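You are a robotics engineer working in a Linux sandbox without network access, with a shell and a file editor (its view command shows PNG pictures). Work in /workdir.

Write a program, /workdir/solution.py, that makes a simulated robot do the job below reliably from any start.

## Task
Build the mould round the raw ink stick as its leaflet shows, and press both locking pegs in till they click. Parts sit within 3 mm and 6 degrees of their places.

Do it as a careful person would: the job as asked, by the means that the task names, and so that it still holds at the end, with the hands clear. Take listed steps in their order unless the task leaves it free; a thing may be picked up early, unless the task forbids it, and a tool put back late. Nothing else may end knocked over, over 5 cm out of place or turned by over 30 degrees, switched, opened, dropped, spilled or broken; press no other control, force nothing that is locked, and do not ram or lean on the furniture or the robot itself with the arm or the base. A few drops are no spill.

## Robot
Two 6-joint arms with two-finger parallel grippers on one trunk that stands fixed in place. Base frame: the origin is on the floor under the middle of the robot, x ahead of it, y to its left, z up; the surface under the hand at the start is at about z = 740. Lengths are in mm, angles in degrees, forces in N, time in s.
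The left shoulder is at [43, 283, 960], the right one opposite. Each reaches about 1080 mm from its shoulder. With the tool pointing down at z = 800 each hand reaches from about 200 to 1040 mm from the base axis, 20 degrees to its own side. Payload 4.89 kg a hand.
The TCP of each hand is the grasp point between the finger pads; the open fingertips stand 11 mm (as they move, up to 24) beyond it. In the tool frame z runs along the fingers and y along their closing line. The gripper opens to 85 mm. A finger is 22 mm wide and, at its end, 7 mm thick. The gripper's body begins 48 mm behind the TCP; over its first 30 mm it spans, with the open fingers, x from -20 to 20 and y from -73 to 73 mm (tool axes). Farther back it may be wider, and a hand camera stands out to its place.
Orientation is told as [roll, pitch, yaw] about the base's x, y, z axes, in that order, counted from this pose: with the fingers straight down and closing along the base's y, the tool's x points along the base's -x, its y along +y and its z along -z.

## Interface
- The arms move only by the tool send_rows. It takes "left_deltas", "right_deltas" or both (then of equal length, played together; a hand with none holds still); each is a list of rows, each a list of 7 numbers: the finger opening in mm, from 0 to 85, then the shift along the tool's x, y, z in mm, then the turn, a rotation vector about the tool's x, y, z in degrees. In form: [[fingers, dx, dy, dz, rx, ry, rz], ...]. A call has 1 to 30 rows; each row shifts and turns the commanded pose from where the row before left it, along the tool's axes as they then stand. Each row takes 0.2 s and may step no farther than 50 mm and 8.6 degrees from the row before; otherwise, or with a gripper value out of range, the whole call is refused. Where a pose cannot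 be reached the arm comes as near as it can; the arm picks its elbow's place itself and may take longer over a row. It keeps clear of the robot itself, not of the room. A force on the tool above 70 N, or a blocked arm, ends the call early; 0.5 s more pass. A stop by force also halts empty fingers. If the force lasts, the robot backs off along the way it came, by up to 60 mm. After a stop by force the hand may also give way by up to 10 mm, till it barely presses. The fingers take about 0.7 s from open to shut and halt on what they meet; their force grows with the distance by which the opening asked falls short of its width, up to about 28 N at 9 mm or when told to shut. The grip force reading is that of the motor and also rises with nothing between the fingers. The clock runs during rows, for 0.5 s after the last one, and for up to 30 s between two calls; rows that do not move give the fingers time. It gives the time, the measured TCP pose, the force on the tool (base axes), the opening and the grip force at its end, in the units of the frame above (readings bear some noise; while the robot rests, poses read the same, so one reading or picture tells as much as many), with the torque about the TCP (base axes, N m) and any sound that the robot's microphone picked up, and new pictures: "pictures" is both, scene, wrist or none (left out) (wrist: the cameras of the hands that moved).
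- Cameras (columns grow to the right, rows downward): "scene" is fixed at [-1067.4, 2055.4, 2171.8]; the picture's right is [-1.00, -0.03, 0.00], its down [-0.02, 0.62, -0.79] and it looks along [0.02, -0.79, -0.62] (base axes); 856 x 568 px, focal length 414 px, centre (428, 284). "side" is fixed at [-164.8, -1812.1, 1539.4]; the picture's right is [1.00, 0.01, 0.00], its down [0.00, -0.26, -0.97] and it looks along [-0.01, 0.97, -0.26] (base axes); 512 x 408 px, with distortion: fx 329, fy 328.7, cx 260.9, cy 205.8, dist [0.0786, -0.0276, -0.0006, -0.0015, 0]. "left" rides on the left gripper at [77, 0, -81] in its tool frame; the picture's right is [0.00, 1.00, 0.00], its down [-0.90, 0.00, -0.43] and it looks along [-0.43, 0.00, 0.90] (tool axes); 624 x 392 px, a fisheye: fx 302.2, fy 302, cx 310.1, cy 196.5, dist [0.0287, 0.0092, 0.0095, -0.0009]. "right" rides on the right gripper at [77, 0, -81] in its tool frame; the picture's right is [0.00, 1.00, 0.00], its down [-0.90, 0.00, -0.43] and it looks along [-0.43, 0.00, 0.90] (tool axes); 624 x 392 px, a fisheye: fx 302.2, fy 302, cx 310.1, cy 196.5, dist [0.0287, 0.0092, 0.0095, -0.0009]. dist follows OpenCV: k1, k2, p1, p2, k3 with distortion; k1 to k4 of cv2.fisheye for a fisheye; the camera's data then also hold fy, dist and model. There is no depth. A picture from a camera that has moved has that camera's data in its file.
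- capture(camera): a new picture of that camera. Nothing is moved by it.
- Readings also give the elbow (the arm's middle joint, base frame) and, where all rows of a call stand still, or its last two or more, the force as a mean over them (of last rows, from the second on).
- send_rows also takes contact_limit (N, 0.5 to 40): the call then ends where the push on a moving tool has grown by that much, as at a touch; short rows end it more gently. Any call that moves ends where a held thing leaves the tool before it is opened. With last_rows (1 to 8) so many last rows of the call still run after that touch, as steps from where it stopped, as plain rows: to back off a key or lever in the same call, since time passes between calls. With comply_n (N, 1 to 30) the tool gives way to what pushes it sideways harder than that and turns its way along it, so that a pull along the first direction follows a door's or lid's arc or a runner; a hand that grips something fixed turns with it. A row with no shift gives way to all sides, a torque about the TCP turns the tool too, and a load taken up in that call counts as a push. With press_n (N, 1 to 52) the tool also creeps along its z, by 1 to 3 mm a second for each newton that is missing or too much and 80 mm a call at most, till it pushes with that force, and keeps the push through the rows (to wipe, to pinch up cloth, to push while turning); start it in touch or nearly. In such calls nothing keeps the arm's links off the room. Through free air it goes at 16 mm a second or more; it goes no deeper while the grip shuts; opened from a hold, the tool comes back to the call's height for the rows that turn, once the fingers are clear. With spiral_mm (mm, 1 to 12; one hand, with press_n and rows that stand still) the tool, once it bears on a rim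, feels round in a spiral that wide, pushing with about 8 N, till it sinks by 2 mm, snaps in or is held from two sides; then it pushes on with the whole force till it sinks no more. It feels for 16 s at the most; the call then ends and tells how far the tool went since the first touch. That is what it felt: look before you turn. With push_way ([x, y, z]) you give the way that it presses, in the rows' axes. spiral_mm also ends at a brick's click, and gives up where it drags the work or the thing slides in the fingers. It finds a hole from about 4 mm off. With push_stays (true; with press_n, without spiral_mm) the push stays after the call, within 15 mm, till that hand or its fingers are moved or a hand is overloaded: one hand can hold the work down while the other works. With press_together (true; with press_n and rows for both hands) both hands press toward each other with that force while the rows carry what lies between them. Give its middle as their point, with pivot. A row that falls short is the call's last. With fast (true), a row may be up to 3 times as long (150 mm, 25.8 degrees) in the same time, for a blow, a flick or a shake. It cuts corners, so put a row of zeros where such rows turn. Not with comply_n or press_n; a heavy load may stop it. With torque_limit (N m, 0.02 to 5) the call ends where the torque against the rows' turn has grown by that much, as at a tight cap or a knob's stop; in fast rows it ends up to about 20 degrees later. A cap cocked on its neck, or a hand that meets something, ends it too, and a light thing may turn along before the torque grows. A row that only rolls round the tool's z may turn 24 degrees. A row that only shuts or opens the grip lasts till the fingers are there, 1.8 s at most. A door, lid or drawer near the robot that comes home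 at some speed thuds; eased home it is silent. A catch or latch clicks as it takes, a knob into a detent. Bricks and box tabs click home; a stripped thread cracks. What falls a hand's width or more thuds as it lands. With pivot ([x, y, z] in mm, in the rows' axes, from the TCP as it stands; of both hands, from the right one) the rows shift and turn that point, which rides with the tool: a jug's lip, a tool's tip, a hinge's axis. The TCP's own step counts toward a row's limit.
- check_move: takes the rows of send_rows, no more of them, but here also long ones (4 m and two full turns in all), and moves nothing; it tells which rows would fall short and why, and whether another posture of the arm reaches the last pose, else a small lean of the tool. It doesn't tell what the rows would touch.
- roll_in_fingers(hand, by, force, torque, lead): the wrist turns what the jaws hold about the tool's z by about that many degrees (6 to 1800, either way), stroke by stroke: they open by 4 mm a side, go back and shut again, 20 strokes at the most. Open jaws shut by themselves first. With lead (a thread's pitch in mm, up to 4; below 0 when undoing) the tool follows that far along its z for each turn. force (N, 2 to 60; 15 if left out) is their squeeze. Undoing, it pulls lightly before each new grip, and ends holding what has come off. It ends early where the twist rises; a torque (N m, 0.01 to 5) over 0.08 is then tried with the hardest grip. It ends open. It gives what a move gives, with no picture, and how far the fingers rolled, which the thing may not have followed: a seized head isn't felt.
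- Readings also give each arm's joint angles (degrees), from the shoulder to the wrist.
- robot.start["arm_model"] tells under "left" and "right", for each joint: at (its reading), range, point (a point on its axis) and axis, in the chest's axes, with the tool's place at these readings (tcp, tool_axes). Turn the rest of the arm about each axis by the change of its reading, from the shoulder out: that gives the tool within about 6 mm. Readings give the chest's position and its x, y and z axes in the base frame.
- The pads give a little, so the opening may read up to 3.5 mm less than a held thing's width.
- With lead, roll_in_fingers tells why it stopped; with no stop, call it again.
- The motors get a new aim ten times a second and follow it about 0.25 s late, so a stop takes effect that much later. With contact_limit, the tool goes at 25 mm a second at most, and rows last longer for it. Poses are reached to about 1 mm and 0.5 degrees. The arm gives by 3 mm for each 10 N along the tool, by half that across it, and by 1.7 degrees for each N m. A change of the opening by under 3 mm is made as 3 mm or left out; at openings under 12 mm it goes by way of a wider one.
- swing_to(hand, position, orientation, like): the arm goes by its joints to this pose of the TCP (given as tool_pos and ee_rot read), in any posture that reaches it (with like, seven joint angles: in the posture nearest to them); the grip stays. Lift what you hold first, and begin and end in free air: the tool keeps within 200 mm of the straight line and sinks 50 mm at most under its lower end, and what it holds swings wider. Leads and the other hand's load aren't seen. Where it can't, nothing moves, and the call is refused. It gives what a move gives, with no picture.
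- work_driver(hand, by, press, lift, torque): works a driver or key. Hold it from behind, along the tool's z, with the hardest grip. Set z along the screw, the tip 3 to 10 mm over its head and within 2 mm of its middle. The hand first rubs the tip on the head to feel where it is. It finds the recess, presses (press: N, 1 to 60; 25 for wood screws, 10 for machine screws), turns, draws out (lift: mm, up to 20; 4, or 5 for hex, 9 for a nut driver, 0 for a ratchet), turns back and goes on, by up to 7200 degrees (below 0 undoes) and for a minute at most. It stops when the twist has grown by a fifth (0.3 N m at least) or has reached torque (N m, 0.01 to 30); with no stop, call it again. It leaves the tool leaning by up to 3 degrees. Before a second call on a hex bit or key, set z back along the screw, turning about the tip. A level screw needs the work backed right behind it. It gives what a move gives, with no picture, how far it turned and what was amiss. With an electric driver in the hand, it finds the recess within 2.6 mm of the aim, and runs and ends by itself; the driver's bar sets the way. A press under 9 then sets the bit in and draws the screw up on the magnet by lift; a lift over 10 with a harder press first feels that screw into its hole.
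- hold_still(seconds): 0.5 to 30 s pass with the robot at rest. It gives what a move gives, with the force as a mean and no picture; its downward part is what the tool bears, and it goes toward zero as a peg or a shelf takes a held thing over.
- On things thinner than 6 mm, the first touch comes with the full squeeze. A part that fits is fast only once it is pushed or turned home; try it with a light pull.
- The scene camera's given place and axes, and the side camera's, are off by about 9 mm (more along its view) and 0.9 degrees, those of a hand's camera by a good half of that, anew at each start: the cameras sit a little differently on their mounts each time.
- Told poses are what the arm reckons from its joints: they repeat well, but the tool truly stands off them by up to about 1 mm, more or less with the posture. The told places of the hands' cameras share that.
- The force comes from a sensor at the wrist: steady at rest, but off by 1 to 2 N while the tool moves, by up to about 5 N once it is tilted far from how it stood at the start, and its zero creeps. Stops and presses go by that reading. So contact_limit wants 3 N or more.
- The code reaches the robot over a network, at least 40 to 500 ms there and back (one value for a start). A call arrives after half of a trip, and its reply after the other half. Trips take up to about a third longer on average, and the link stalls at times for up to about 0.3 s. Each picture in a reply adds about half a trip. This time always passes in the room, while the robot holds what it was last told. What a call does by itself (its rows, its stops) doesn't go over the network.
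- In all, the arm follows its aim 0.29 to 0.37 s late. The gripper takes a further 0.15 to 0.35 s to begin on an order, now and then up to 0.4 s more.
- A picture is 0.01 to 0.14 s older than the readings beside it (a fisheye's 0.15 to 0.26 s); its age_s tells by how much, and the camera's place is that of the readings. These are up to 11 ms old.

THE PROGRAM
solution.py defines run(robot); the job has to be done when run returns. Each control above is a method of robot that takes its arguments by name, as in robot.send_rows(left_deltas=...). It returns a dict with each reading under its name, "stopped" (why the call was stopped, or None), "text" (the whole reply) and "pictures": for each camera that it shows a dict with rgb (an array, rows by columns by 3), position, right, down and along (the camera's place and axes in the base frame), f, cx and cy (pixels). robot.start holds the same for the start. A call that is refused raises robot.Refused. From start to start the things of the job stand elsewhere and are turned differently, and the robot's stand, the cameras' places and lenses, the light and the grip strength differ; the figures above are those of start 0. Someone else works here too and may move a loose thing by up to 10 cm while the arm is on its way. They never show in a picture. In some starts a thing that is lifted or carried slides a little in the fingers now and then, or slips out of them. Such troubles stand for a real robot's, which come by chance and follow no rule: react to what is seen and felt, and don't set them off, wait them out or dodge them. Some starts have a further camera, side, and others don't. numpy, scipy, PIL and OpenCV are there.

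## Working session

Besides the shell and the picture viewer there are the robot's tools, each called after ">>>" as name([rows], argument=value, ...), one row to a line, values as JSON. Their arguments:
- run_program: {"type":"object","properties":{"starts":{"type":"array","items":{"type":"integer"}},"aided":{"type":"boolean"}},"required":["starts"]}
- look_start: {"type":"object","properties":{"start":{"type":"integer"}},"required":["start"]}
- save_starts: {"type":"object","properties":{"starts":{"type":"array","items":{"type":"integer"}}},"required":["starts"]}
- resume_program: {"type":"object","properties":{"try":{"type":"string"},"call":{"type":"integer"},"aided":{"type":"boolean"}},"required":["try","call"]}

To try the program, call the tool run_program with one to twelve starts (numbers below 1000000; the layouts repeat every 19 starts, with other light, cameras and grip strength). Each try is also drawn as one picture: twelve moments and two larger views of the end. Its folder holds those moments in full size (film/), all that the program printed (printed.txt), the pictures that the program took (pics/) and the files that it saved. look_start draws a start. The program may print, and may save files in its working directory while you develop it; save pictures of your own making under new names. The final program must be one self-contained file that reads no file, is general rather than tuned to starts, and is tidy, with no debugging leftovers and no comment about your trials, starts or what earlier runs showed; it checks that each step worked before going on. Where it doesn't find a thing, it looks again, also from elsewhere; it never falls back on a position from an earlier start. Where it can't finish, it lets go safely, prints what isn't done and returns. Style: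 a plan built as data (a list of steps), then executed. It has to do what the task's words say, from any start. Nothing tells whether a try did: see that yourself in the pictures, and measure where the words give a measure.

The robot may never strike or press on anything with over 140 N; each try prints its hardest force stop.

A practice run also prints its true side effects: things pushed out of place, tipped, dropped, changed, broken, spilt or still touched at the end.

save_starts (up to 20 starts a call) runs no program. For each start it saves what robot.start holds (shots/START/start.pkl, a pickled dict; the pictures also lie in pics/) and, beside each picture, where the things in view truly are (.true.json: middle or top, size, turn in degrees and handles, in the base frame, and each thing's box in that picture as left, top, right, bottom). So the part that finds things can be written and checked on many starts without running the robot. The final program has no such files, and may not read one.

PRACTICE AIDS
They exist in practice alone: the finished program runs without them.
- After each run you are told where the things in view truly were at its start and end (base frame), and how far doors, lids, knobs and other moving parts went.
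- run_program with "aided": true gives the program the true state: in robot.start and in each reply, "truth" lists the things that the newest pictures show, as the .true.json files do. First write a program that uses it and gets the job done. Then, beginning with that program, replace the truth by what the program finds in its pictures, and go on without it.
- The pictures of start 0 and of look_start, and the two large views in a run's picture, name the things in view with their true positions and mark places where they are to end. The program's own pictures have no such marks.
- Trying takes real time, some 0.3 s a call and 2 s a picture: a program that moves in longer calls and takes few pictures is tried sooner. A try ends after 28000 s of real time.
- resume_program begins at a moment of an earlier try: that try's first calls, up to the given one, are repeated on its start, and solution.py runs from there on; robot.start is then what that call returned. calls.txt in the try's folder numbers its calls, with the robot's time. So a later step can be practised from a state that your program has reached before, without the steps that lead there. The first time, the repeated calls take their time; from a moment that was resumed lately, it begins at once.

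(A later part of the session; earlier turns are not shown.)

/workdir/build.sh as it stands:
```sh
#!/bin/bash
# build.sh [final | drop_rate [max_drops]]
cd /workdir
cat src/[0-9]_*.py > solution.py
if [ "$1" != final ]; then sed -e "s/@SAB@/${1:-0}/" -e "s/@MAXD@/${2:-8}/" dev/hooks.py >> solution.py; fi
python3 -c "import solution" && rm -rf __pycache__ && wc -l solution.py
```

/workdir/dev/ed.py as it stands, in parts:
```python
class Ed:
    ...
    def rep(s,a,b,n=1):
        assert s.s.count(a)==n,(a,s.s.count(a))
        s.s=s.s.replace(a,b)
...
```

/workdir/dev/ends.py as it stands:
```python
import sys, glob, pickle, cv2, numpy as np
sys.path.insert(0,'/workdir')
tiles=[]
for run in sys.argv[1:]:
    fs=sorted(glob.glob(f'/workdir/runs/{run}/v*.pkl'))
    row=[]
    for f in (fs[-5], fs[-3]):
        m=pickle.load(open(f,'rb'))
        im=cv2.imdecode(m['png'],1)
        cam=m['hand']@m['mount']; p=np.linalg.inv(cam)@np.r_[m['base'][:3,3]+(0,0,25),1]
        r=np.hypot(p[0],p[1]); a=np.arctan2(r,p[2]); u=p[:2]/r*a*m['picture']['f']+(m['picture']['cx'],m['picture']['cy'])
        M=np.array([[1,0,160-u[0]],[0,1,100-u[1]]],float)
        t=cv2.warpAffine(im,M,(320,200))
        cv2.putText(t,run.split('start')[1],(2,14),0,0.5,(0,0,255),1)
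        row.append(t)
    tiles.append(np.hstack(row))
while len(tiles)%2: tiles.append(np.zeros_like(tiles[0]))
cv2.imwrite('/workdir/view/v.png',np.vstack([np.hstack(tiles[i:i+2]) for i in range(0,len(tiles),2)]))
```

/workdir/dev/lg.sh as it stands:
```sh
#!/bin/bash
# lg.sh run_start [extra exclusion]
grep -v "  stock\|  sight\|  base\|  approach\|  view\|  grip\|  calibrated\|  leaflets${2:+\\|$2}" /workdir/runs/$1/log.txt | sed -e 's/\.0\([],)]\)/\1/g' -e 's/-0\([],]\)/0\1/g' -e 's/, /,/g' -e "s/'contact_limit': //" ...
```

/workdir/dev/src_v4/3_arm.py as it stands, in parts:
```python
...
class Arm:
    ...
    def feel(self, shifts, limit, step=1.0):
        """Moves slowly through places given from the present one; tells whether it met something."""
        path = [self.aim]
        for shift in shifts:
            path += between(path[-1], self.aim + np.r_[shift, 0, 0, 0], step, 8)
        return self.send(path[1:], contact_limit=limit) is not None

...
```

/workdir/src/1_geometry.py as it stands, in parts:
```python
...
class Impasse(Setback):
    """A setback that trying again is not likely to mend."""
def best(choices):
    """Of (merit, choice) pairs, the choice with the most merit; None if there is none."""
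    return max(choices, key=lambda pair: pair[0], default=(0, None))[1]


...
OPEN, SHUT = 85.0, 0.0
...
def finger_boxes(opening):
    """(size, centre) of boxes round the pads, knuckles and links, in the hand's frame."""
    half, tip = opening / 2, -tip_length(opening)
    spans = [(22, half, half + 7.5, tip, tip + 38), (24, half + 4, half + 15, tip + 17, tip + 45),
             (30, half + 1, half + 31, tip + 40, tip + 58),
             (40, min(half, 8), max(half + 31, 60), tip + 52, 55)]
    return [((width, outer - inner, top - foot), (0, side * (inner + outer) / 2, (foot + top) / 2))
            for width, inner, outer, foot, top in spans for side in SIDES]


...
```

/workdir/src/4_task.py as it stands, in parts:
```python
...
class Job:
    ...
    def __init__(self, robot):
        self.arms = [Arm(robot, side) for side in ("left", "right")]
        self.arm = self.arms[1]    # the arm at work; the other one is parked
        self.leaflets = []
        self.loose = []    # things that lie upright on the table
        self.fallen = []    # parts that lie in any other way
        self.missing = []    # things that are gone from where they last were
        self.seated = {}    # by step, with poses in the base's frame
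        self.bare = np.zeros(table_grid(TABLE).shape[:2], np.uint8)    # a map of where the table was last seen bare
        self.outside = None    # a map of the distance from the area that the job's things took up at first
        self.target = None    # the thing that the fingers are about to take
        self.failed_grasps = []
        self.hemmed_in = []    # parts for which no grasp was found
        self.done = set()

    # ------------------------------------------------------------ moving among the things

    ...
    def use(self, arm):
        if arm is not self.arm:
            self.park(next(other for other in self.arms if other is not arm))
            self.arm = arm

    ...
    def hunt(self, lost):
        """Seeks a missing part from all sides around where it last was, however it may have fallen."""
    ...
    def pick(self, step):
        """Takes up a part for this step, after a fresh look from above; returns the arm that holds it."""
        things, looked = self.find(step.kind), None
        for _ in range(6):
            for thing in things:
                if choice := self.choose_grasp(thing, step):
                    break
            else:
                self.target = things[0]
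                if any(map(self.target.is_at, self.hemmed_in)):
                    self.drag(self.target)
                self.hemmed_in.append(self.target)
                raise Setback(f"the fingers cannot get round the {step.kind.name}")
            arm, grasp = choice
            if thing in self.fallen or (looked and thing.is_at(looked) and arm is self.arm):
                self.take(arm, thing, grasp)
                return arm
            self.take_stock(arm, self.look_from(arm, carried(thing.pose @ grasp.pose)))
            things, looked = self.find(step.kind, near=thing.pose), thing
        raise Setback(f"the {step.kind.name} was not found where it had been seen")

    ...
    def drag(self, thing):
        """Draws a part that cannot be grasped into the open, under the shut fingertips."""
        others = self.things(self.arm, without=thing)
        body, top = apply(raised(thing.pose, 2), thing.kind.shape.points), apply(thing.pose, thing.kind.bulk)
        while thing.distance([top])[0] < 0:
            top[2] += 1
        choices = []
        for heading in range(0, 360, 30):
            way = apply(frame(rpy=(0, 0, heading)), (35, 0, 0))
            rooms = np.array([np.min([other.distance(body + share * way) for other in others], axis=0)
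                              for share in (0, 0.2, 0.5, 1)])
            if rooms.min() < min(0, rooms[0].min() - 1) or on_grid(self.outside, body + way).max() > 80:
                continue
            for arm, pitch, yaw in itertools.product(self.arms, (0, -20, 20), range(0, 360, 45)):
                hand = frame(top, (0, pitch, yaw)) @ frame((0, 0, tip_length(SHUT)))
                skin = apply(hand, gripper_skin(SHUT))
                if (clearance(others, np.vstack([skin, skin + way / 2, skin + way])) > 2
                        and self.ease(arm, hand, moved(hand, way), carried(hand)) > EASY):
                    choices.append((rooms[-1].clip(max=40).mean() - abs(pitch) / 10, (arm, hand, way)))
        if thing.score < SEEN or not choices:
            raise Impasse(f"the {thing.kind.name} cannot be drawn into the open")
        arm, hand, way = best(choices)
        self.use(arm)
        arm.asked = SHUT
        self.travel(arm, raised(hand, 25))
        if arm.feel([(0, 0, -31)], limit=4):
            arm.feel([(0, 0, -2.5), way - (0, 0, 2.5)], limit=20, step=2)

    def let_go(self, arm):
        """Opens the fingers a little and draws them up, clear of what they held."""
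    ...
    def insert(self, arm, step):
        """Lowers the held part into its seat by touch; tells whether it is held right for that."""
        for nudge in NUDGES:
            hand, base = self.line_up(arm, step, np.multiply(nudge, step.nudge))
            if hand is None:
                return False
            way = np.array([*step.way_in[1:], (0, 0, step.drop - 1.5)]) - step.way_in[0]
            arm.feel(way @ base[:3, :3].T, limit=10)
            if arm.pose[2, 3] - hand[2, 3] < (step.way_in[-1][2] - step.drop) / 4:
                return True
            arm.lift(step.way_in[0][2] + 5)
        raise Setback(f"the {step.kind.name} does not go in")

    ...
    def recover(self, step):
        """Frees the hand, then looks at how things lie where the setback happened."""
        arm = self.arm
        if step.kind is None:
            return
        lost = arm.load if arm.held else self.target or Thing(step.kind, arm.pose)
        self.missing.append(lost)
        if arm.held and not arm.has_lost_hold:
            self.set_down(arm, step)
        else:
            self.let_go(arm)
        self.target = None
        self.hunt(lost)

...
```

>>> run_program(starts=[3])

```text
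start 3: the program ran to its end; ended at 528 s after 153 calls; force stops 0; side effects: none; picture: runs/024_start3/film.png
truly, at the start (base frame, mm): carved die middle [679.0, 339.0, 746.0], turned 40.0 degrees; end block middle [530.0, 227.0, 754.0], turned 111.0 degrees; side cheek middle [740.0, -293.0, 754.0], turned -49.0 degrees; end block middle [476.0, 5.0, 754.0], turned -178.0 degrees; side cheek middle [725.0, -179.0, 754.0], turned -29.0 degrees; raw ink stick middle [529.0, 165.0, 746.0], turned 13.0 degrees; red pressing block middle [734.0, 187.0, 749.0], turned -89.0 degrees; mould yoke middle [600.0, 121.0, 746.0], turned 89.0 degrees; blue locking peg middle [542.0, -57.0, 749.0], turned 179.0 degrees; blue locking peg middle [510.0, -298.0, 749.0], turned -163.0 degrees; peg holder middle [567.0, -198.0, 756.0], turned -90.0 degrees; brass brush cap middle [620.0, 485.0, 761.0], turned -90.0 degrees; cork stopper middle [697.0, 487.0, 751.0], turned -90.0 degrees; mould leaflet middle [906.0, -17.0, 873.0], turned -91.0 degrees
truly, at the end (base frame, mm): carved die middle [679.0, 339.0, 746.0], turned 40.0 degrees; end block middle [530.0, 227.0, 754.0], turned 111.0 degrees; side cheek middle [740.0, -293.0, 754.0], turned -49.0 degrees; end block middle [476.0, 5.0, 754.0], turned -178.0 degrees; side cheek middle [725.0, -179.0, 754.0], turned -29.0 degrees; raw ink stick middle [529.0, 165.0, 746.0], turned 13.0 degrees; red pressing block middle [734.0, 187.0, 749.0], turned -89.0 degrees; mould yoke middle [600.0, 121.0, 746.0], turned 89.0 degrees; blue locking peg middle [542.0, -57.0, 749.0], turned 179.0 degrees; blue locking peg middle [510.0, -298.0, 749.0], turned -163.0 degrees; pocket brush middle [539.0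, 535.0, 752.0], turned 0.0 degrees; brush rest middle [540.0, 550.0, 746.0], turned -90.0 degrees; blue-bound cane middle [525.0, -705.0, 755.0], turned -179.0 degrees; white mixing dish middle [620.0, 562.0, 749.0], turned -90.0 degrees; white-bound cane middle [571.0, -705.0, 755.0], turned -179.0 degrees; cane rest middle [592.0, -705.0, 746.0], turned -90.0 degrees
open 30.0 yaw 90 gap 14.6 True lip over tip 34.0 [-0.6, 0.0, -0.5]
open 30.0 yaw 90 gap 16.1 True lip over tip 39.5 [-0.6, 0.5, 1.5]
open 30.0 yaw 90 gap 17.4 True lip over tip 40.3 [-0.8, 0.2, 1.0]
open 30.0 yaw 90 gap 20.5 True lip over tip 41.9 [-0.7, 0.0, 1.0]
open 30.0 yaw 90 gap 22.8 True lip over tip 43.2 [-0.4, 0.2, 0.9]
open 30.0 yaw 90 gap 25.6 True lip over tip 44.4 [-1.1, 0.0, 1.5]
open 30.0 yaw 90 gap 28.0 True lip over tip 46.1 [-0.8, 0.2, 0.9]
open 30.0 yaw 90 gap 32.0 True lip over tip 49.9 [-0.6, -0.1, 0.4]
open 30.0 yaw 90 gap 34.2 True lip over tip 55.0 [-0.3, -0.2, -0.1]
open 30.0 yaw 90 gap 37.2 True lip over tip 55.8 [-0.5, 0.1, 0.5]
open 30.0 yaw 90 gap 41.7 False lip over tip 65.5 [-0.9, -0.3, 0.2]
open 6.4 yaw 0 gap 1.2 True lip over tip 40.5 [-0.8, -0.1, 0.1]
open 6.4 yaw 0 gap 3.0 True lip over tip 43.8 [-0.9, -0.4, 0.3]
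open 6.4 yaw 0 gap 4.4 False lip over tip 47.6 [-0.2, -0.1, 0.1]
open 6.4 yaw 0 gap 5.8 False lip over tip 47.7 [-0.4, -0.2, 0.3]
open 6.4 yaw 0 gap 8.1 False lip over tip 48.2 [-0.5, -0.1, -0.5]
open 6.4 yaw 0 gap 9.7 False lip over tip 47.8 [-0.1, -0.2, 0.0]
open 30.4 yaw 0 gap 2.1 True lip over tip 33.9 [0.0, -0.3, 0.5]
open 30.4 yaw 0 gap 3.9 True lip over tip 34.1 [-0.3, -0.5, 0.3]
open 30.4 yaw 0 gap 6.9 False lip over tip 46.8 [-0.2, 0.0, -0.7]
```

```bash
cd /workdir && cat > /tmp/e2.py <<'EOF'
import sys; sys.path.insert(0,'dev')
from ed import Ed
with Ed('src/1_geometry.py') as rep:
    rep("""    spans = [(22, half, half + 7.5, tip, tip + 38), (24, half + 4, half + 15, tip + 17, tip + 45),
             (30, half + 1, half + 31, tip + 40, tip + 58),
""","""    spans = [(22, half, half + 7.5, tip, tip + 38), (22, half + 4, half + 14.5, tip + 5, tip + 38),
             (33, half + 4, half + 16, tip + 33, tip + 45), (30, half + 1, half + 31, tip + 40, tip + 58),
""")
with Ed('src/4_task.py') as rep:
    rep("        self.hemmed_in = []    # parts for which no grasp was found\n",
        "        self.troublesome = []    # parts as they lay when they gave a setback\n")
    rep("""                if any(map(self.target.is_at, self.hemmed_in)):
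                    self.drag(self.target)
                self.hemmed_in.append(self.target)
""", "")
    rep('''"""Draws a part that cannot be grasped into the open, under the shut fingertips."""''',
        '''"""Draws a part into the open, under the shut fingertips; tells whether there was a way to."""''')
    rep("""            raise Impasse(f"the {thing.kind.name} cannot be drawn into the open")
        arm, hand, way = best(choices)
        self.use(arm)
        arm.asked = SHUT
""", """            return False
        arm, hand, way = best(choices)
        self.use(arm)
        arm.asked, self.target, self.troublesome = SHUT, thing, []
""")
    rep("""            arm.feel([(0, 0, -2.5), way - (0, 0, 2.5)], limit=20, step=2)
""", """            arm.feel([(0, 0, -2.5), way - (0, 0, 2.5)], limit=20, step=2)
        return True
""")
    rep('''"""Frees the hand, then looks at how things lie where the setback happened."""''',
        '''"""Frees the hand and looks at how things lie there; a part that gave trouble twice is shifted."""''')
    rep("""        self.target = None
        self.hunt(lost)
""", """        self.target = None
        self.hunt(lost)
        self.troublesome.append(lost)
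        if any(sum(map(thing.is_at, self.troublesome)) > 1 and self.drag(thing) for thing in self.fallen + self.loose):
            self.recover(step)
""")
EOF
python3 /tmp/e2.py && ./build.sh 0 && cat dev/t_layouts.py && time python3 dev/t_layouts.py 2>&1 | cut -c1-250
```

```text
1783 solution.py
import sys; sys.path.insert(0,'/workdir/dev')
from mkjob import *
L=pickle.load(open('/workdir/dev/layouts.pkl','rb'))
def layout_job(k,turn=0):
    r=R(); r.start=pickle.load(open(f'/workdir/shots/{k}/start.pkl','rb')); job=S.Job(r)
    h=[t for t in L[k] if t['name']=='peg holder']
    cap=[t for t in L[k] if t['name']=='brass brush cap']; cane=[t for t in L[k] if t['name']=='blue-bound cane']
    c=(np.array(h[0]['centre'][:2])+(130,198)) if h else np.array(cap[0]['centre'][:2])+(77,-485)
    base=S.frame((*c,760),(0,0,90))
    for a in job.arms: a.base=base
    lf=[t for t in L[k] if t['name']=='mould leaflet']
    job.leaflets=[S.Thing(S.LEAFLET,S.frame((lf[0]['centre'][0]-98 if lf else c[0]+95,lf[0]['centre'][1] if lf else c[1],740),(0,0,90)))]
    for t in L[k]:
        if t['name'] in NAMES:
            kind=getattr(S,NAMES[t['name']])
            job.loose.append(S.Thing(kind,S.frame((*t['centre'][:2],740+kind.size[2]/2),(0,0,t['yaw']+(turn if kind is S.PEG else 0)))))
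    pts=np.vstack([S.apply(t.pose,t.kind.shape.corners) for t in job.loose+job.mould(base)])
    job.outside=cv2.distanceTransform(1-S.footprint(pts),cv2.DIST_L2,3)*S.GRID
    job.bare[:]=1
    return job
if __name__=='__main__':
  for k in sorted(L):
    job=layout_job(k); out=[]
    for step in S.PLAN:
        if step.action!='fit': continue
        things=job.find(step.kind)
        if step.kind is S.PEG:
            th=things[0]; res=[]
            for turn in (0,90,180,270):
                t2=S.Thing(S.PEG,th.pose@S.frame(rpy=(0,0,turn))); job.forget(th); job.loose.append(t2)
                ch=job.choose_grasp(t2,step); res.append('X' if not ch else str(ch[1].moves)+('s' if ch[1].width<10 else 'e' if ch[1].width>40 else '')); job.forget(t2)
            out.append('peg'+'/'.join(res))
        else:
            for th in things:
                ch=job.choose_grasp(th,step)
                if ch: break
            out.append(f"{step.kind.name.split()[0][:4]}:"+('X' if not ch else f"{ch[0].side[0]}{ch[1].moves}c{ch[1].cost:.0f}"))
            job.forget(th)
        job.seated[step]=S.Thing(step.kind,S.seat_poses(step,np.eye(4))[0])
    print(k,' '.join(out),flush=True)
0 carv:l0c0 end:l0c0 end:r0c0 side:r0c0 side:r0c0 ink:r0c0 pres:r0c0 yoke:r0c0 peg1/1/0/0 peg0/0/0/0
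1 carv:r0c0 end:r0c0 end:r0c0 side:r0c0 side:r0c0 ink:r1c11 pres:r0c0 yoke:r0c0 peg0/0/0/0 peg0/0/1s/1
2 carv:r0c0 end:l0c0 end:l0c0 side:r0c0 side:r0c0 ink:r0c0 pres:l0c0 yoke:r0c0 peg1/0/0/0 peg1/0/0/1s
3 carv:l0c0 end:r0c0 end:r0c0 side:r0c0 side:r0c0 ink:r0c0 pres:l0c0 yoke:r0c0 peg0/0/0/0 peg1/1/0/0
4 carv:l0c0 end:l0c0 end:l0c0 side:r0c0 side:r0c0 ink:l0c0 pres:l0c0 yoke:r0c0 peg0/0/0/0 peg1s/X/1/X
5 carv:r0c0 end:r0c0 end:r0c0 side:r0c9 side:r0c0 ink:l0c0 pres:l0c0 yoke:r0c0 peg1/0/0/0 peg1/1/0/0
6 carv:l0c0 end:l0c0 end:l0c0 side:r0c0 side:r0c6 ink:l0c0 pres:l0c0 yoke:r0c0 peg1/0/0/1 peg0/1/0/0
7 carv:r0c0 end:r0c0 end:r0c0 side:r0c2 side:r0c0 ink:r0c0 pres:l0c0 yoke:r0c0 peg1/1s/1/0 peg0/1/0/1
8 carv:r0c0 end:r0c0 end:r0c0 side:r0c0 side:r0c0 ink:l0c0 pres:r0c0 yoke:r0c0 peg0/0/0/0 peg1e/1s/1e/1
9 carv:l0c0 end:l0c0 end:r0c0 side:r0c0 side:r0c0 ink:l0c0 pres:l0c0 yoke:r0c0 peg1e/1s/0/0 peg1/0/0/0
10 carv:l0c0 end:r0c0 end:l0c0 side:r0c0 side:r0c0 ink:r0c0 pres:l0c0 yoke:r0c0 peg1/0/0/1 peg0/1/0/0
11 carv:r0c0 end:r0c1 end:r0c0 side:r0c0 side:r0c28 ink:r0c0 pres:r0c6 yoke:r0c0 peg0/0/1/1 peg1s/1s/0/0
12 carv:r0c1 end:r0c0 end:r0c0 side:r0c0 side:r0c0 ink:r0c0 pres:l0c0 yoke:r0c0 peg0/1/0/0 peg1/1/1s/1s
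13 carv:l0c0 end:r0c0 end:l0c0 side:r0c0 side:r0c0 ink:l0c2 pres:r0c0 yoke:r0c0 peg1/0/0/0 peg1s/1/0/0
14 carv:l0c0 end:l0c0 end:l0c0 side:r0c0 side:r0c9 ink:l0c0 pres:r0c0 yoke:r0c0 peg0/1/1/0 peg1s/1/0/0
15 carv:r0c0 end:r0c0 end:l0c0 side:r0c0 side:r0c4 ink:l0c0 pres:l0c0 yoke:l0c0 peg1e/0/0/1s peg0/0/1/0
16 carv:r0c0 end:r0c1 end:r0c0 side:r0c0 side:r0c0 ink:r0c0 pres:r0c0 yoke:r0c0 peg0/0/0/0 peg1/0/1s/1
17 carv:l1c13 end:r0c0 end:r0c0 side:r0c9 side:r0c0 ink:r0c0 pres:l0c0 yoke:r0c0 peg1s/1e/1/1e peg1e/1/0/0
18 carv:r0c2 end:l0c0 end:l0c0 side:r0c0 side:r0c0 ink:l0c0 pres:l0c0 yoke:r0c0 peg1/0/0/1 peg0/1/1/0
real	2m12.075s
user	3m15.244s
sys	0m0.094s
```

```bash
cd /workdir && ./build.sh 0.2 6
```

```text
1783 solution.py
```

>>> run_program(starts=[303,400,403,410,416])

```text
start 303: the program ran to its end; ended at 889 s after 341 calls; force stops 0; side effects: none; picture: runs/025_start303/film.png
truly, at the start (base frame, mm): carved die middle [622.0, 20.0, 746.0], turned 83.0 degrees; end block middle [780.0, 283.0, 754.0], turned 101.0 degrees; side cheek middle [798.0, -273.0, 754.0], turned -99.0 degrees; end block middle [771.0, 115.0, 754.0], turned 11.0 degrees; side cheek middle [651.0, -224.0, 754.0], turned 61.0 degrees; raw ink stick middle [603.0, 392.0, 746.0], turned 74.0 degrees; red pressing block middle [639.0, 293.0, 749.0], turned 18.0 degrees; mould yoke middle [554.0, 37.0, 746.0], turned 83.0 degrees; blue locking peg middle [485.0, -111.0, 750.0], turned -174.0 degrees; blue locking peg middle [715.0, -114.0, 749.0], turned 95.0 degrees; peg holder middle [567.0, -148.0, 756.0], turned -90.0 degrees; mould leaflet middle [903.0, 37.0, 873.0], turned -88.0 degrees; brass brush cap middle [620.0, 535.0, 761.0],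 turned -90.0 degrees; cork stopper middle [697.0, 537.0, 751.0], turned -90.0 degrees
truly, at the end (base frame, mm): 
lay the carved die between the pins: test drop of the carved die
set the second end block: test drop of the end block
stick the second peg in: test drop of the locking peg

start 400: the program ran to its end; ended at 693 s after 259 calls; force stops 0; side effects: none; picture: runs/025_start400/film.png
truly, at the start (base frame, mm): carved die middle [617.0, 249.0, 746.0], turned -67.0 degrees; end block middle [601.0, 29.0, 754.0], turned -156.0 degrees; side cheek middle [550.0, -144.0, 754.0], turned 175.0 degrees; end block middle [506.0, 217.0, 754.0], turned -63.0 degrees; side cheek middle [717.0, -295.0, 754.0], turned 2.0 degrees; raw ink stick middle [764.0, -11.0, 746.0], turned 104.0 degrees; red pressing block middle [545.0, -33.0, 749.0], turned 15.0 degrees; mould yoke middle [492.0, -276.0, 746.0], turned 85.0 degrees; blue locking peg middle [519.0, 130.0, 749.0], turned 139.0 degrees; blue locking peg middle [615.0, -362.0, 749.0], turned 82.0 degrees; peg holder middle [567.0, -298.0, 756.0], turned -90.0 degrees; brass brush cap middle [620.0, 385.0, 761.0], turned -90.0 degrees; cork stopper middle [697.0, 387.0, 751.0], turned -90.0 degrees; pocket brush middle [539.0, 435.0, 752.0], turned 0.0 degrees; brush rest middle [540.0, 450.0, 746.0], turned -90.0 degrees; white mixing dish middle [620.0, 462.0, 749.0], turned -90.0 degrees
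truly, at the end (base frame, mm): carved die middle [697.0, -100.0, 766.0], turned 90.0 degrees; end block middle [697.0, -47.0, 774.0], turned 0.0 degrees; side cheek middle [718.0, -100.0, 774.0], turned 90.0 degrees; end block middle [697.0, -153.0, 774.0], turned 90.0 degrees; side cheek middle [676.0, -100.0, 774.0], turned -90.0 degrees; raw ink stick middle [697.0, -100.0, 778.0], turned 90.0 degrees; red pressing block middle [697.0, -99.0, 793.0], turned -90.0 degrees; mould yoke middle [697.0, -100.0, 809.0], turned 90.0 degrees; blue locking peg middle [697.0, -183.0, 811.0], turned 170.0 degrees; blue locking peg middle [697.0, -17.0, 811.0], turned -178.0 degrees; pocket brush middle [539.0, 435.0, 752.0], turned 0.0 degrees; brush rest middle [540.0, 450.0, 746.0], turned -90.0 degrees; white mixing dish middle [620.0, 462.0, 749.0], turned -90.0 degrees; brass brush cap middle [620.0, 385.0, 761.0], turned -90.0 degrees; peg holder middle [567.0, -298.0, 756.0], turned -90.0 degrees; paint block middle [662.0, 630.0, 753.0], turned -90.0 degrees
lay the yoke on the posts: the yoke does not lie as it did

start 403: the program ran to its end; ended at 758 s after 293 calls; force stops 0; side effects: none; picture: runs/025_start403/film.png
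truly, at the start (base frame, mm): carved die middle [799.0, 251.0, 746.0], turned 121.0 degrees; end block middle [719.0, 329.0, 754.0], turned -174.0 degrees; side cheek middle [791.0, -134.0, 754.0], turned 110.0 degrees; end block middle [647.0, 263.0, 754.0], turned -117.0 degrees; side cheek middle [772.0, -235.0, 754.0], turned -177.0 degrees; raw ink stick middle [676.0, 399.0, 746.0], turned 122.0 degrees; red pressing block middle [724.0, 226.0, 749.0], turned -65.0 degrees; mould yoke middle [587.0, 129.0, 746.0], turned 44.0 degrees; blue locking peg middle [561.0, -6.0, 749.0], turned -139.0 degrees; blue locking peg middle [827.0, 41.0, 749.0], turned -169.0 degrees; brass brush cap middle [670.0, 535.0, 761.0], turned -90.0 degrees; cork stopper middle [747.0, 537.0, 751.0], turned -90.0 degrees; pocket brush middle [589.0, 585.0, 752.0], turned 0.0 degrees; peg holder middle [617.0, -148.0, 756.0], turned -90.0 degrees; white mixing dish middle [670.0, 612.0, 749.0], turned -90.0 degrees; brush rest middle [590.0, 600.0, 746.0], turned -90.0 degrees
truly, at the end (base frame, mm): end block middle [747.0, -3.0, 774.0], turned 180.0 degrees; side cheek middle [768.0, 50.0, 774.0], turned -90.0 degrees; end block middle [747.0, 103.0, 774.0], turned 0.0 degrees; side cheek middle [726.0, 50.0, 774.0], turned -90.0 degrees; raw ink stick middle [748.0, 51.0, 778.0], turned 90.0 degrees; red pressing block middle [748.0, 49.0, 793.0], turned 90.0 degrees; mould yoke middle [747.0, 50.0, 809.0], turned -90.0 degrees; blue locking peg middle [747.0, -33.0, 811.0], turned 10.0 degrees; blue locking peg middle [747.0, 133.0, 811.0], turned -176.0 degrees; pocket brush middle [589.0, 585.0, 752.0], turned 0.0 degrees; blue-bound cane middle [575.0, -655.0,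 755.0], turned -179.0 degrees; brush rest middle [590.0, 600.0, 746.0], turned -90.0 degrees; white-bound cane middle [621.0, -655.0, 755.0], turned -179.0 degrees; brass brush cap middle [670.0, 535.0, 761.0], turned -90.0 degrees; cane rest middle [642.0, -655.0, 746.0], turned -90.0 degrees; white mixing dish middle [670.0, 612.0, 749.0], turned -90.0 degrees
stick the first peg in: test drop of the locking peg

start 410: the program ran to its end; ended at 1903 s after 623 calls; force stops 0; side effects: none; picture: runs/025_start410/film.png
truly, at the start (base frame, mm): carved die middle [576.0, 133.0, 746.0], turned -23.0 degrees; end block middle [622.0, -7.0, 754.0], turned 125.0 degrees; side cheek middle [591.0, -335.0, 754.0], turned -171.0 degrees; end block middle [671.0, 117.0, 754.0], turned -94.0 degrees; side cheek middle [806.0, -222.0, 754.0], turned -28.0 degrees; raw ink stick middle [503.0, -118.0, 746.0], turned -94.0 degrees; red pressing block middle [528.0, 36.0, 749.0], turned -87.0 degrees; mould yoke middle [572.0, -50.0, 746.0], turned -90.0 degrees; blue locking peg middle [841.0, -329.0, 749.0], turned -47.0 degrees; blue locking peg middle [627.0, -76.0, 749.0], turned 140.0 degrees; peg holder middle [567.0, -248.0, 756.0], turned -90.0 degrees; brass brush cap middle [620.0, 435.0, 761.0], turned -90.0 degrees; mould leaflet middle [885.0, 43.0, 873.0], turned -91.0 degrees; cork stopper middle [697.0, 437.0, 751.0], turned -90.0 degrees; pocket brush middle [539.0, 485.0, 752.0], turned 0.0 degrees; brush rest middle [540.0, 500.0, 746.0], turned -90.0 degrees
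truly, at the end (base frame, mm): 
set the first end block: test drop of the end block
set the second end block: test drop of the end block
set the first side cheek: test drop of the side cheek
set the first side cheek: test drop of the side cheek
set the second side cheek: the fingers cannot get round the side cheek
set the second side cheek: the fingers cannot get round the side cheek
set the second side cheek: the fingers cannot get round the side cheek
set the second side cheek: the fingers cannot get round the side cheek
set the second side cheek: the fingers cannot get round the side cheek
set the second side cheek: the fingers cannot get round the side cheek
set the second side cheek: the fingers cannot get round the side cheek
set the second side cheek: the fingers cannot get round the side cheek
set the second side cheek: the left arm fell short
set the second side cheek: test drop of the side cheek

start 416: the program ran to its end; ended at 884 s after 273 calls; force stops 0; side effects: none; picture: runs/025_start416/film.png
truly, at the start (base frame, mm): carved die middle [932.0, 219.0, 746.0], turned -167.0 degrees; end block middle [662.0, 82.0, 754.0], turned 43.0 degrees; side cheek middle [870.0, -121.0, 754.0], turned 94.0 degrees; end block middle [593.0, 102.0, 754.0], turned 146.0 degrees; side cheek middle [820.0, -344.0, 754.0], turned 176.0 degrees; raw ink stick middle [674.0, 166.0, 746.0], turned 92.0 degrees; red pressing block middle [799.0, 141.0, 749.0], turned -121.0 degrees; mould yoke middle [645.0, -32.0, 746.0], turned -134.0 degrees; blue locking peg middle [856.0, -27.0, 749.0], turned -11.0 degrees; blue locking peg middle [812.0, -204.0, 749.0], turned -152.0 degrees; peg holder middle [667.0, -248.0, 756.0],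 turned -90.0 degrees; brass brush cap middle [720.0, 435.0, 761.0], turned -90.0 degrees; pocket brush middle [639.0, 485.0, 752.0], turned 0.0 degrees; brush rest middle [640.0, 500.0, 746.0], turned -90.0 degrees
truly, at the end (base frame, mm): carved die middle [886.0, -69.0, 746.0], turned -83.0 degrees; end block middle [662.0, 82.0, 754.0], turned 43.0 degrees; side cheek middle [870.0, -122.0, 754.0], turned 96.0 degrees; end block middle [593.0, 102.0, 754.0], turned 146.0 degrees; side cheek middle [820.0, -344.0, 754.0], turned 176.0 degrees; raw ink stick middle [674.0, 166.0, 746.0], turned 92.0 degrees; red pressing block middle [799.0, 141.0, 749.0], turned -121.0 degrees; mould yoke middle [645.0, -32.0, 746.0], turned -134.0 degrees; blue locking peg middle [871.0, -16.0, 750.0], turned -46.0 degrees; blue locking peg middle [812.0, -204.0, 749.0], turned -152.0 degrees; pocket brush middle [639.0, 485.0, 752.0], turned 0.0 degrees; brush rest middle [640.0, 500.0, 746.0], turned -90.0 degrees; blue-bound cane middle [625.0, -755.0, 755.0], turned -179.0 degrees; brass brush cap middle [720.0, 435.0, 761.0], turned -90.0 degrees; white mixing dish middle [720.0, 512.0, 749.0], turned -90.0 degrees; white-bound cane middle [671.0, -755.0, 755.0], turned -179.0 degrees
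lay the carved die between the pins: test drop of the carved die
lay the carved die between the pins: test drop of the carved die
lay the carved die between the pins: the fingers cannot get round the carved die
lay the carved die between the pins: the fingers cannot get round the carved die
lay the carved die between the pins: the fingers cannot get round the carved die
lay the carved die between the pins: the fingers cannot get round the carved die
lay the carved die between the pins: the fingers cannot get round the carved die
lay the carved die between the pins: the fingers cannot get round the carved die
lay the carved die between the pins: the fingers cannot get round the carved die
lay the carved die between the pins: the fingers cannot get round the carved die
lay the carved die between the pins: the fingers cannot get round the carved die
lay the carved die between the pins: the fingers cannot get round the carved die
lay the carved die between the pins: the fingers cannot get round the carved die
lay the carved die between the pins: the fingers cannot get round the carved die
lay the carved die between the pins: the fingers cannot get round the carved die
lay the carved die between the pins: the fingers cannot get round the carved die
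lay the carved die between the pins: the fingers cannot get round the carved die
lay the carved die between the pins: the fingers cannot get round the carved die
lay the carved die between the pins: the fingers cannot get round the carved die
lay the carved die between the pins: the fingers cannot get round the carved die
lay the carved die between the pins: the fingers cannot get round the carved die
lay the carved die between the pins: the fingers cannot get round the carved die
lay the carved die between the pins: the fingers cannot get round the carved die
lay the carved die between the pins: the fingers cannot get round the carved die
Not done: lay the carved die between the pins; set the first end block; set the second end block; set the first side cheek; set the second side cheek; put in the ink stick; put in the pressing block; lay the yoke on the posts; stick the first peg in; press the first peg home; stick the second peg in; press the second peg home; check the finished mould
```

```bash
cd /workdir && dev/lg.sh 025_start416 "  hyp\|  held\|  taken" | cut -c1-230 | head -40; grep leaflets runs/025_start416/log.txt; echo ....; dev/lg.sh 025_start410 "  hyp\|  held\|  taken\|  reviewed\|> note\|> recover\|> review" | cut -c1-300 | sed -n '/set the second side cheek/,/put in the ink/p' | head -70; grep leaflets runs/025_start410/log.txt; python3 dev/ends.py 025_start303 025_start410 022_start302 025_start416
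```

```text
> fit [lay the carved die between the pins]
> take [left,carved die:0.90@[931.9,218.5,746,0,0,12.5],grasp(w24.0 m0 c0 [0,0,20.8,0,0,0])]
  measure take carved die:1.00@[932.1,218.9,746.1,0,0,12.5] from [931.9,218.5,746,0,0,12.5]
  send t=147.3 {7} -> None [] at [931.7,218.9,766.6,-0.2,0,12.6] aimz 766.9 F [0.7,-0.9,-0.2] open 33.1
> line_up [left,lay the carved die between the pins,[0,0]]
  SABOTAGE at [818.7,-6.6,885.1,-2.6,7.9,77] 0.84
!! lay the carved die between the pins: test drop of the carved die
> recover [lay the carved die between the pins]
> hunt [carved die:1.00@[819,-9.3,864.9,-2.6,7.9,77]]
  located carved die:0.88@[913.2,-7.1,778.6,142.5,51.1,136.2] in [21,22,23,24,25] (4s) TRUE []
> note [carved die:0.88@[913.2,-7.1,778.6,142.5,51.1,136.2]]
> re [[21,22,23,24,25]]
> fit [lay the carved die between the pins]
> take [right,carved die:0.88@[913.2,-7.1,778.6,142.5,51.1,136.2],grasp(w24.0 m2 c8 [-28.8,0,-18.3,180,-45,180])]
  measure take carved die:1.00@[913.2,-6.7,778.5,142.5,51.1,136.1] from [913.2,-7.1,778.6,142.5,51.1,136.2]
  send t=221.0 {7} -> None [] at [910.4,-19.8,809.8,23.1,-11.5,-18.1] aimz 809.8 F [-1,0.9,1.2] open 33.6
> line_up [right,lay the carved die between the pins,[0,0]]
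> set_down [right,lay the carved die between the pins]
  SABOTAGE at [862.2,-41.6,884.9,25.1,-22.1,-9.9] 0.2
!! lay the carved die between the pins: test drop of the carved die
> recover [lay the carved die between the pins]
> hunt [carved die:1.00@[869.1,-28,854.1,129.8,59.3,134.2]]
  located carved die:0.69@[886.6,-69.7,749.5,-1.8,5.9,97.2] in [28,29,30] (2s) TRUE []
> note [carved die:0.69@[886.6,-69.7,749.5,-1.8,5.9,97.2]]
> re [[28,29,30]]
> fit [lay the carved die between the pins]
!! lay the carved die between the pins: the fingers cannot get round the carved die
> recover [lay the carved die between the pins]
> hunt [carved die:0.69@[886.6,-69.7,749.5,-1.8,5.9,97.2]]
  located carved die:0.98@[886.3,-69.8,745.6,-1.3,-0.2,-83.5] in [31,32,33,34] (3s) TRUE []
> note [carved die:0.98@[886.3,-69.8,745.6,-1.3,-0.2,-83.5]]
> re [[31,32,33,34]]
> fit [lay the carved die between the pins]
!! lay the carved die between the pins: the fingers cannot get round the carved die
> recover [lay the carved die between the pins]
> hunt [carved die:0.98@[886.3,-69.8,746,0,0,-83.5]]
  located carved die:0.96@[886.3,-69.7,745.8,-1.1,-0.1,-83.5] in [35,36,37,38] (2s) TRUE []
> note [carved die:0.96@[886.3,-69.7,745.8,-1.1,-0.1,-83.5]]
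> re [[35,36,37,38]]
> drag [carved die:0.96@[886.3,-69.7,746,0,0,-83.5]]
  leaflets [leaflet:0.99@[902.0, 682.0, 740.0, 0.0, -0.0, 90.0], leaflet:0.84@[910.0, -78.0, 740.0, 0.0, -0.0, 91.0]]
....
> fit [set the second side cheek]
!! set the second side cheek: the fingers cannot get round the side cheek
> hunt [side cheek:0.77@[768.9,-46.3,748.5,87.8,0.1,93.9]]
  located side cheek:0.84@[768.6,-46.1,748.6,89.9,-0.1,94] in [95,96,97,98,99] (3s) TRUE []
  located end block:0.65@[697.4,3,774.3,0,0,90.1] in [95,96,97,98,99] (4s) TRUE []
> fit [set the second side cheek]
!! set the second side cheek: the fingers cannot get round the side cheek
> hunt [side cheek:0.84@[768.6,-46.1,748.6,89.9,-0.1,94]]
  located side cheek:0.83@[768.6,-46,748.4,-90.1,0.1,-86] in [100,101,102,103,104] (4s) TRUE []
  located end block:0.64@[697.4,3,774.2,0,0,90.1] in [100,101,102,103,104] (4s) TRUE []
> drag [side cheek:0.83@[768.6,-46,748.4,89.9,0.1,-86]]
  send t=882.2 {4} -> stopped in row 30 (left hand): the force on the tool changed by as muc [] at [770.7,-44.7,779.7,-0.1,-0.1,0.2] aimz 779.7 F [0.3,0.1,0.2] open 0.0
  send t=886.9 {20} -> None [] at [770.8,-11.6,779.6,-0.3,-0.2,0.2] aimz 777.2 F [-0.3,-2.7,4.1] open 0.0
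> hunt [side cheek:0.83@[768.6,-46,748.4,89.9,0.1,-86]]
  located side cheek:0.76@[769.6,-9.1,748.1,-89.7,0.2,-86.1] in [105,106,107,108,109] (3s) TRUE []
> fit [set the second side cheek]
!! set the second side cheek: the fingers cannot get round the side cheek
> hunt [side cheek:0.76@[769.6,-9.1,748.1,-89.7,0.2,-86.1]]
  located side cheek:0.79@[769.4,-9,747.9,89.6,-0.1,93.8] in [110,111,112,113,114] (4s) TRUE []
  located end block:0.61@[697.8,4.9,773.6,-0.1,0,90] in [110,111,112,113,114] (4s) TRUE []
> fit [set the second side cheek]
!! set the second side cheek: the fingers cannot get round the side cheek
> hunt [side cheek:0.79@[769.4,-9,747.9,89.6,-0.1,93.8]]
  located side cheek:0.79@[769.3,-9.1,748.2,-90.3,-0.1,93.9] in [115,116,117,118,119] (4s) TRUE []
  located end block:0.67@[697.8,4.9,773.6,0,0,90] in [115,116,117,118,119] (4s) TRUE []
> drag [side cheek:0.79@[769.3,-9.1,748.2,89.7,-0.1,93.9]]
  send t=1015.7 {4} -> stopped in row 30 (left hand): the force on the tool changed by as muc [] at [769.6,-9.3,779.7,-0.2,0.1,-0.2] aimz 779.7 F [-0.1,0.1,0.7] open 0.0
  send t=1020.4 {20} -> None [] at [769.7,23.6,779.7,-0.4,0,-0.3] aimz 777.2 F [-0.9,-2.6,6] open 0.0
> hunt [side cheek:0.79@[769.3,-9.1,748.2,89.7,-0.1,93.9]]
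  located side cheek:0.81@[769.8,27.7,747.8,-90.5,0,93.9] in [120,121,122,123,124] (4s) TRUE []
  located end block:0.63@[697.6,4.9,773.5,-0.1,0,90] in [120,121,122,123,124] (4s) TRUE []
> fit [set the second side cheek]
!! set the second side cheek: the fingers cannot get round the side cheek
> hunt [side cheek:0.81@[769.8,27.7,747.8,89.5,0,93.9]]
  located side cheek:0.84@[769.6,27.6,747.7,-89.6,0,-86.1] in [125,126,127,128,129] (4s) TRUE []
> fit [set the second side cheek]
!! set the second side cheek: the fingers cannot get round the side cheek
> hunt [side cheek:0.84@[769.6,27.6,747.7,-89.6,0,-86.1]]
  located side cheek:0.85@[769.6,27.7,747.8,89.9,-0.1,93.8] in [130,131,132,133,134] (4s) TRUE []
> drag [side cheek:0.85@[769.6,27.7,747.8,89.9,-0.1,93.8]]
  send t=1145.2 {4} -> stopped in row 30 (left hand): the force on the tool changed by as muc [] at [770,27.5,779.8,0,0.1,0] aimz 779.8 F [-0.4,-0.5,0.9] open 0.0
  send t=1149.9 {20} -> None [] at [770.1,60.8,779.6,-0.2,-0.1,0] aimz 777.3 F [0,-2.8,5.2] open 0.0
> hunt [side cheek:0.85@[769.6,27.7,747.8,89.9,-0.1,93.8]]
  located side cheek:0.88@[769.8,61.5,747.8,89.8,-0.1,93.9] in [135,136,137,138,139] (4s) TRUE []
> fit [set the second side cheek]
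!! set the second side cheek: the fingers cannot get round the side cheek
> hunt [side cheek:0.88@[769.8,61.5,747.8,89.8,-0.1,93.9]]
  located side cheek:0.90@[769.5,61.6,747.8,-89.8,0.1,-86.1] in [140,141,142,143,144] (4s) TRUE []
> fit [set the second side cheek]
!! set the second side cheek: the fingers cannot get round the side cheek
> hunt [side cheek:0.90@[769.5,61.6,747.8,-89.8,0.1,-86.1]]
  located side cheek:0.91@[769.5,61.5,747.9,90.2,0.1,-86.1] in [145,146,147,148,149] (4s) TRUE []
  located end block:0.64@[697.4,4.8,773.5,-0.1,0,89.9] in [145,146,147,148,149] (4s) TRUE []
> drag [side cheek:0.91@[769.5,61.5,747.9,89.8,-0.1,93.9]]
  send t=1276.3 {4} -> stopped in row 30 (left hand): the force on the tool changed by as muc [] at [770.2,61.4,779.7,0,0,-0.2] aimz 779.7 F [-0.4,-0.1,0.8] open 0.0
  send t=1281.2 {20} -> None [] at [753,91.2,779.7,-0.2,-0.2,-0.1] aimz 777.2 F [1.8,-2.7,5.5] open 0.0
> hunt [side cheek:0.91@[769.5,61.5,747.9,89.8,-0.1,93.9]]
  located side cheek:0.94@[754.5,92.2,747.6,-90,0,-85] in [150,151,152,153,154] (3s) TRUE []
> fit [set the second side cheek]
> take [left,side cheek:0.94@[754.5,92.2,747.6,-90,0,-85],grasp(w28.0 m2 c19 [-2.1,-22.8,0,-90,0,-155])]
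  measure take side cheek:0.99@[754.2,92,747.7,-90,0,-85.1] from [754.5,92.2,747.6,-90,0,-85]
  send t=1333.2 {7} -> None [] at [754,93.7,770,0.1,-25.1,94.8] aimz 770.5 F [-1.4,1.6,-0.5] open 37.2
> line_up [left,set the second side cheek,[0,0]]
> set_down [left,set the second side cheek]
  send t=1356.7 {5} -> stopped in row 22 (left hand): the force on the tool changed by as muc [] at [509.8,-52.1,803,0.6,65.1,-89.7] aimz 803.0 F [0.2,4.5,-0.5] open 28.1
> take [left,side cheek:1.00@[510,-30,805,0,-90,0],grasp(w16.0 m1 c1 [10.2,0,-23.8,180,25,180])]
  FOLLOW the left arm fell short from [510,-52.3,909.6,0.6,65.1,-89.7] to [533.8,-30,845.2,0,65,0] at [515.7,-45.3,911.6,0.6,64.9,-65.1] doubt [0.31,0.31,0.4,0.09,0.09,0.1] joints [41.7,79.3,0,1.1,17.7,111.7,-10.5] F [-1,3,-1.2] None
!! set the second side cheek: the left arm fell short
> hunt [side cheek:1.00@[515.7,-45.3,911.6,0.6,64.9,-65.1]]
  located side cheek:0.25@[410.7,34,799,70.8,-2,90.8] in [158,159,160,161,162] (6s) TRUE []
  leaflets [leaflet:1.00@[794.0, 52.0, 740.0, 0.0, -0.0, 89.0], leaflet:0.96@[802.0, 692.0, 740.0, 0.0, -0.0, 90.0]]
```

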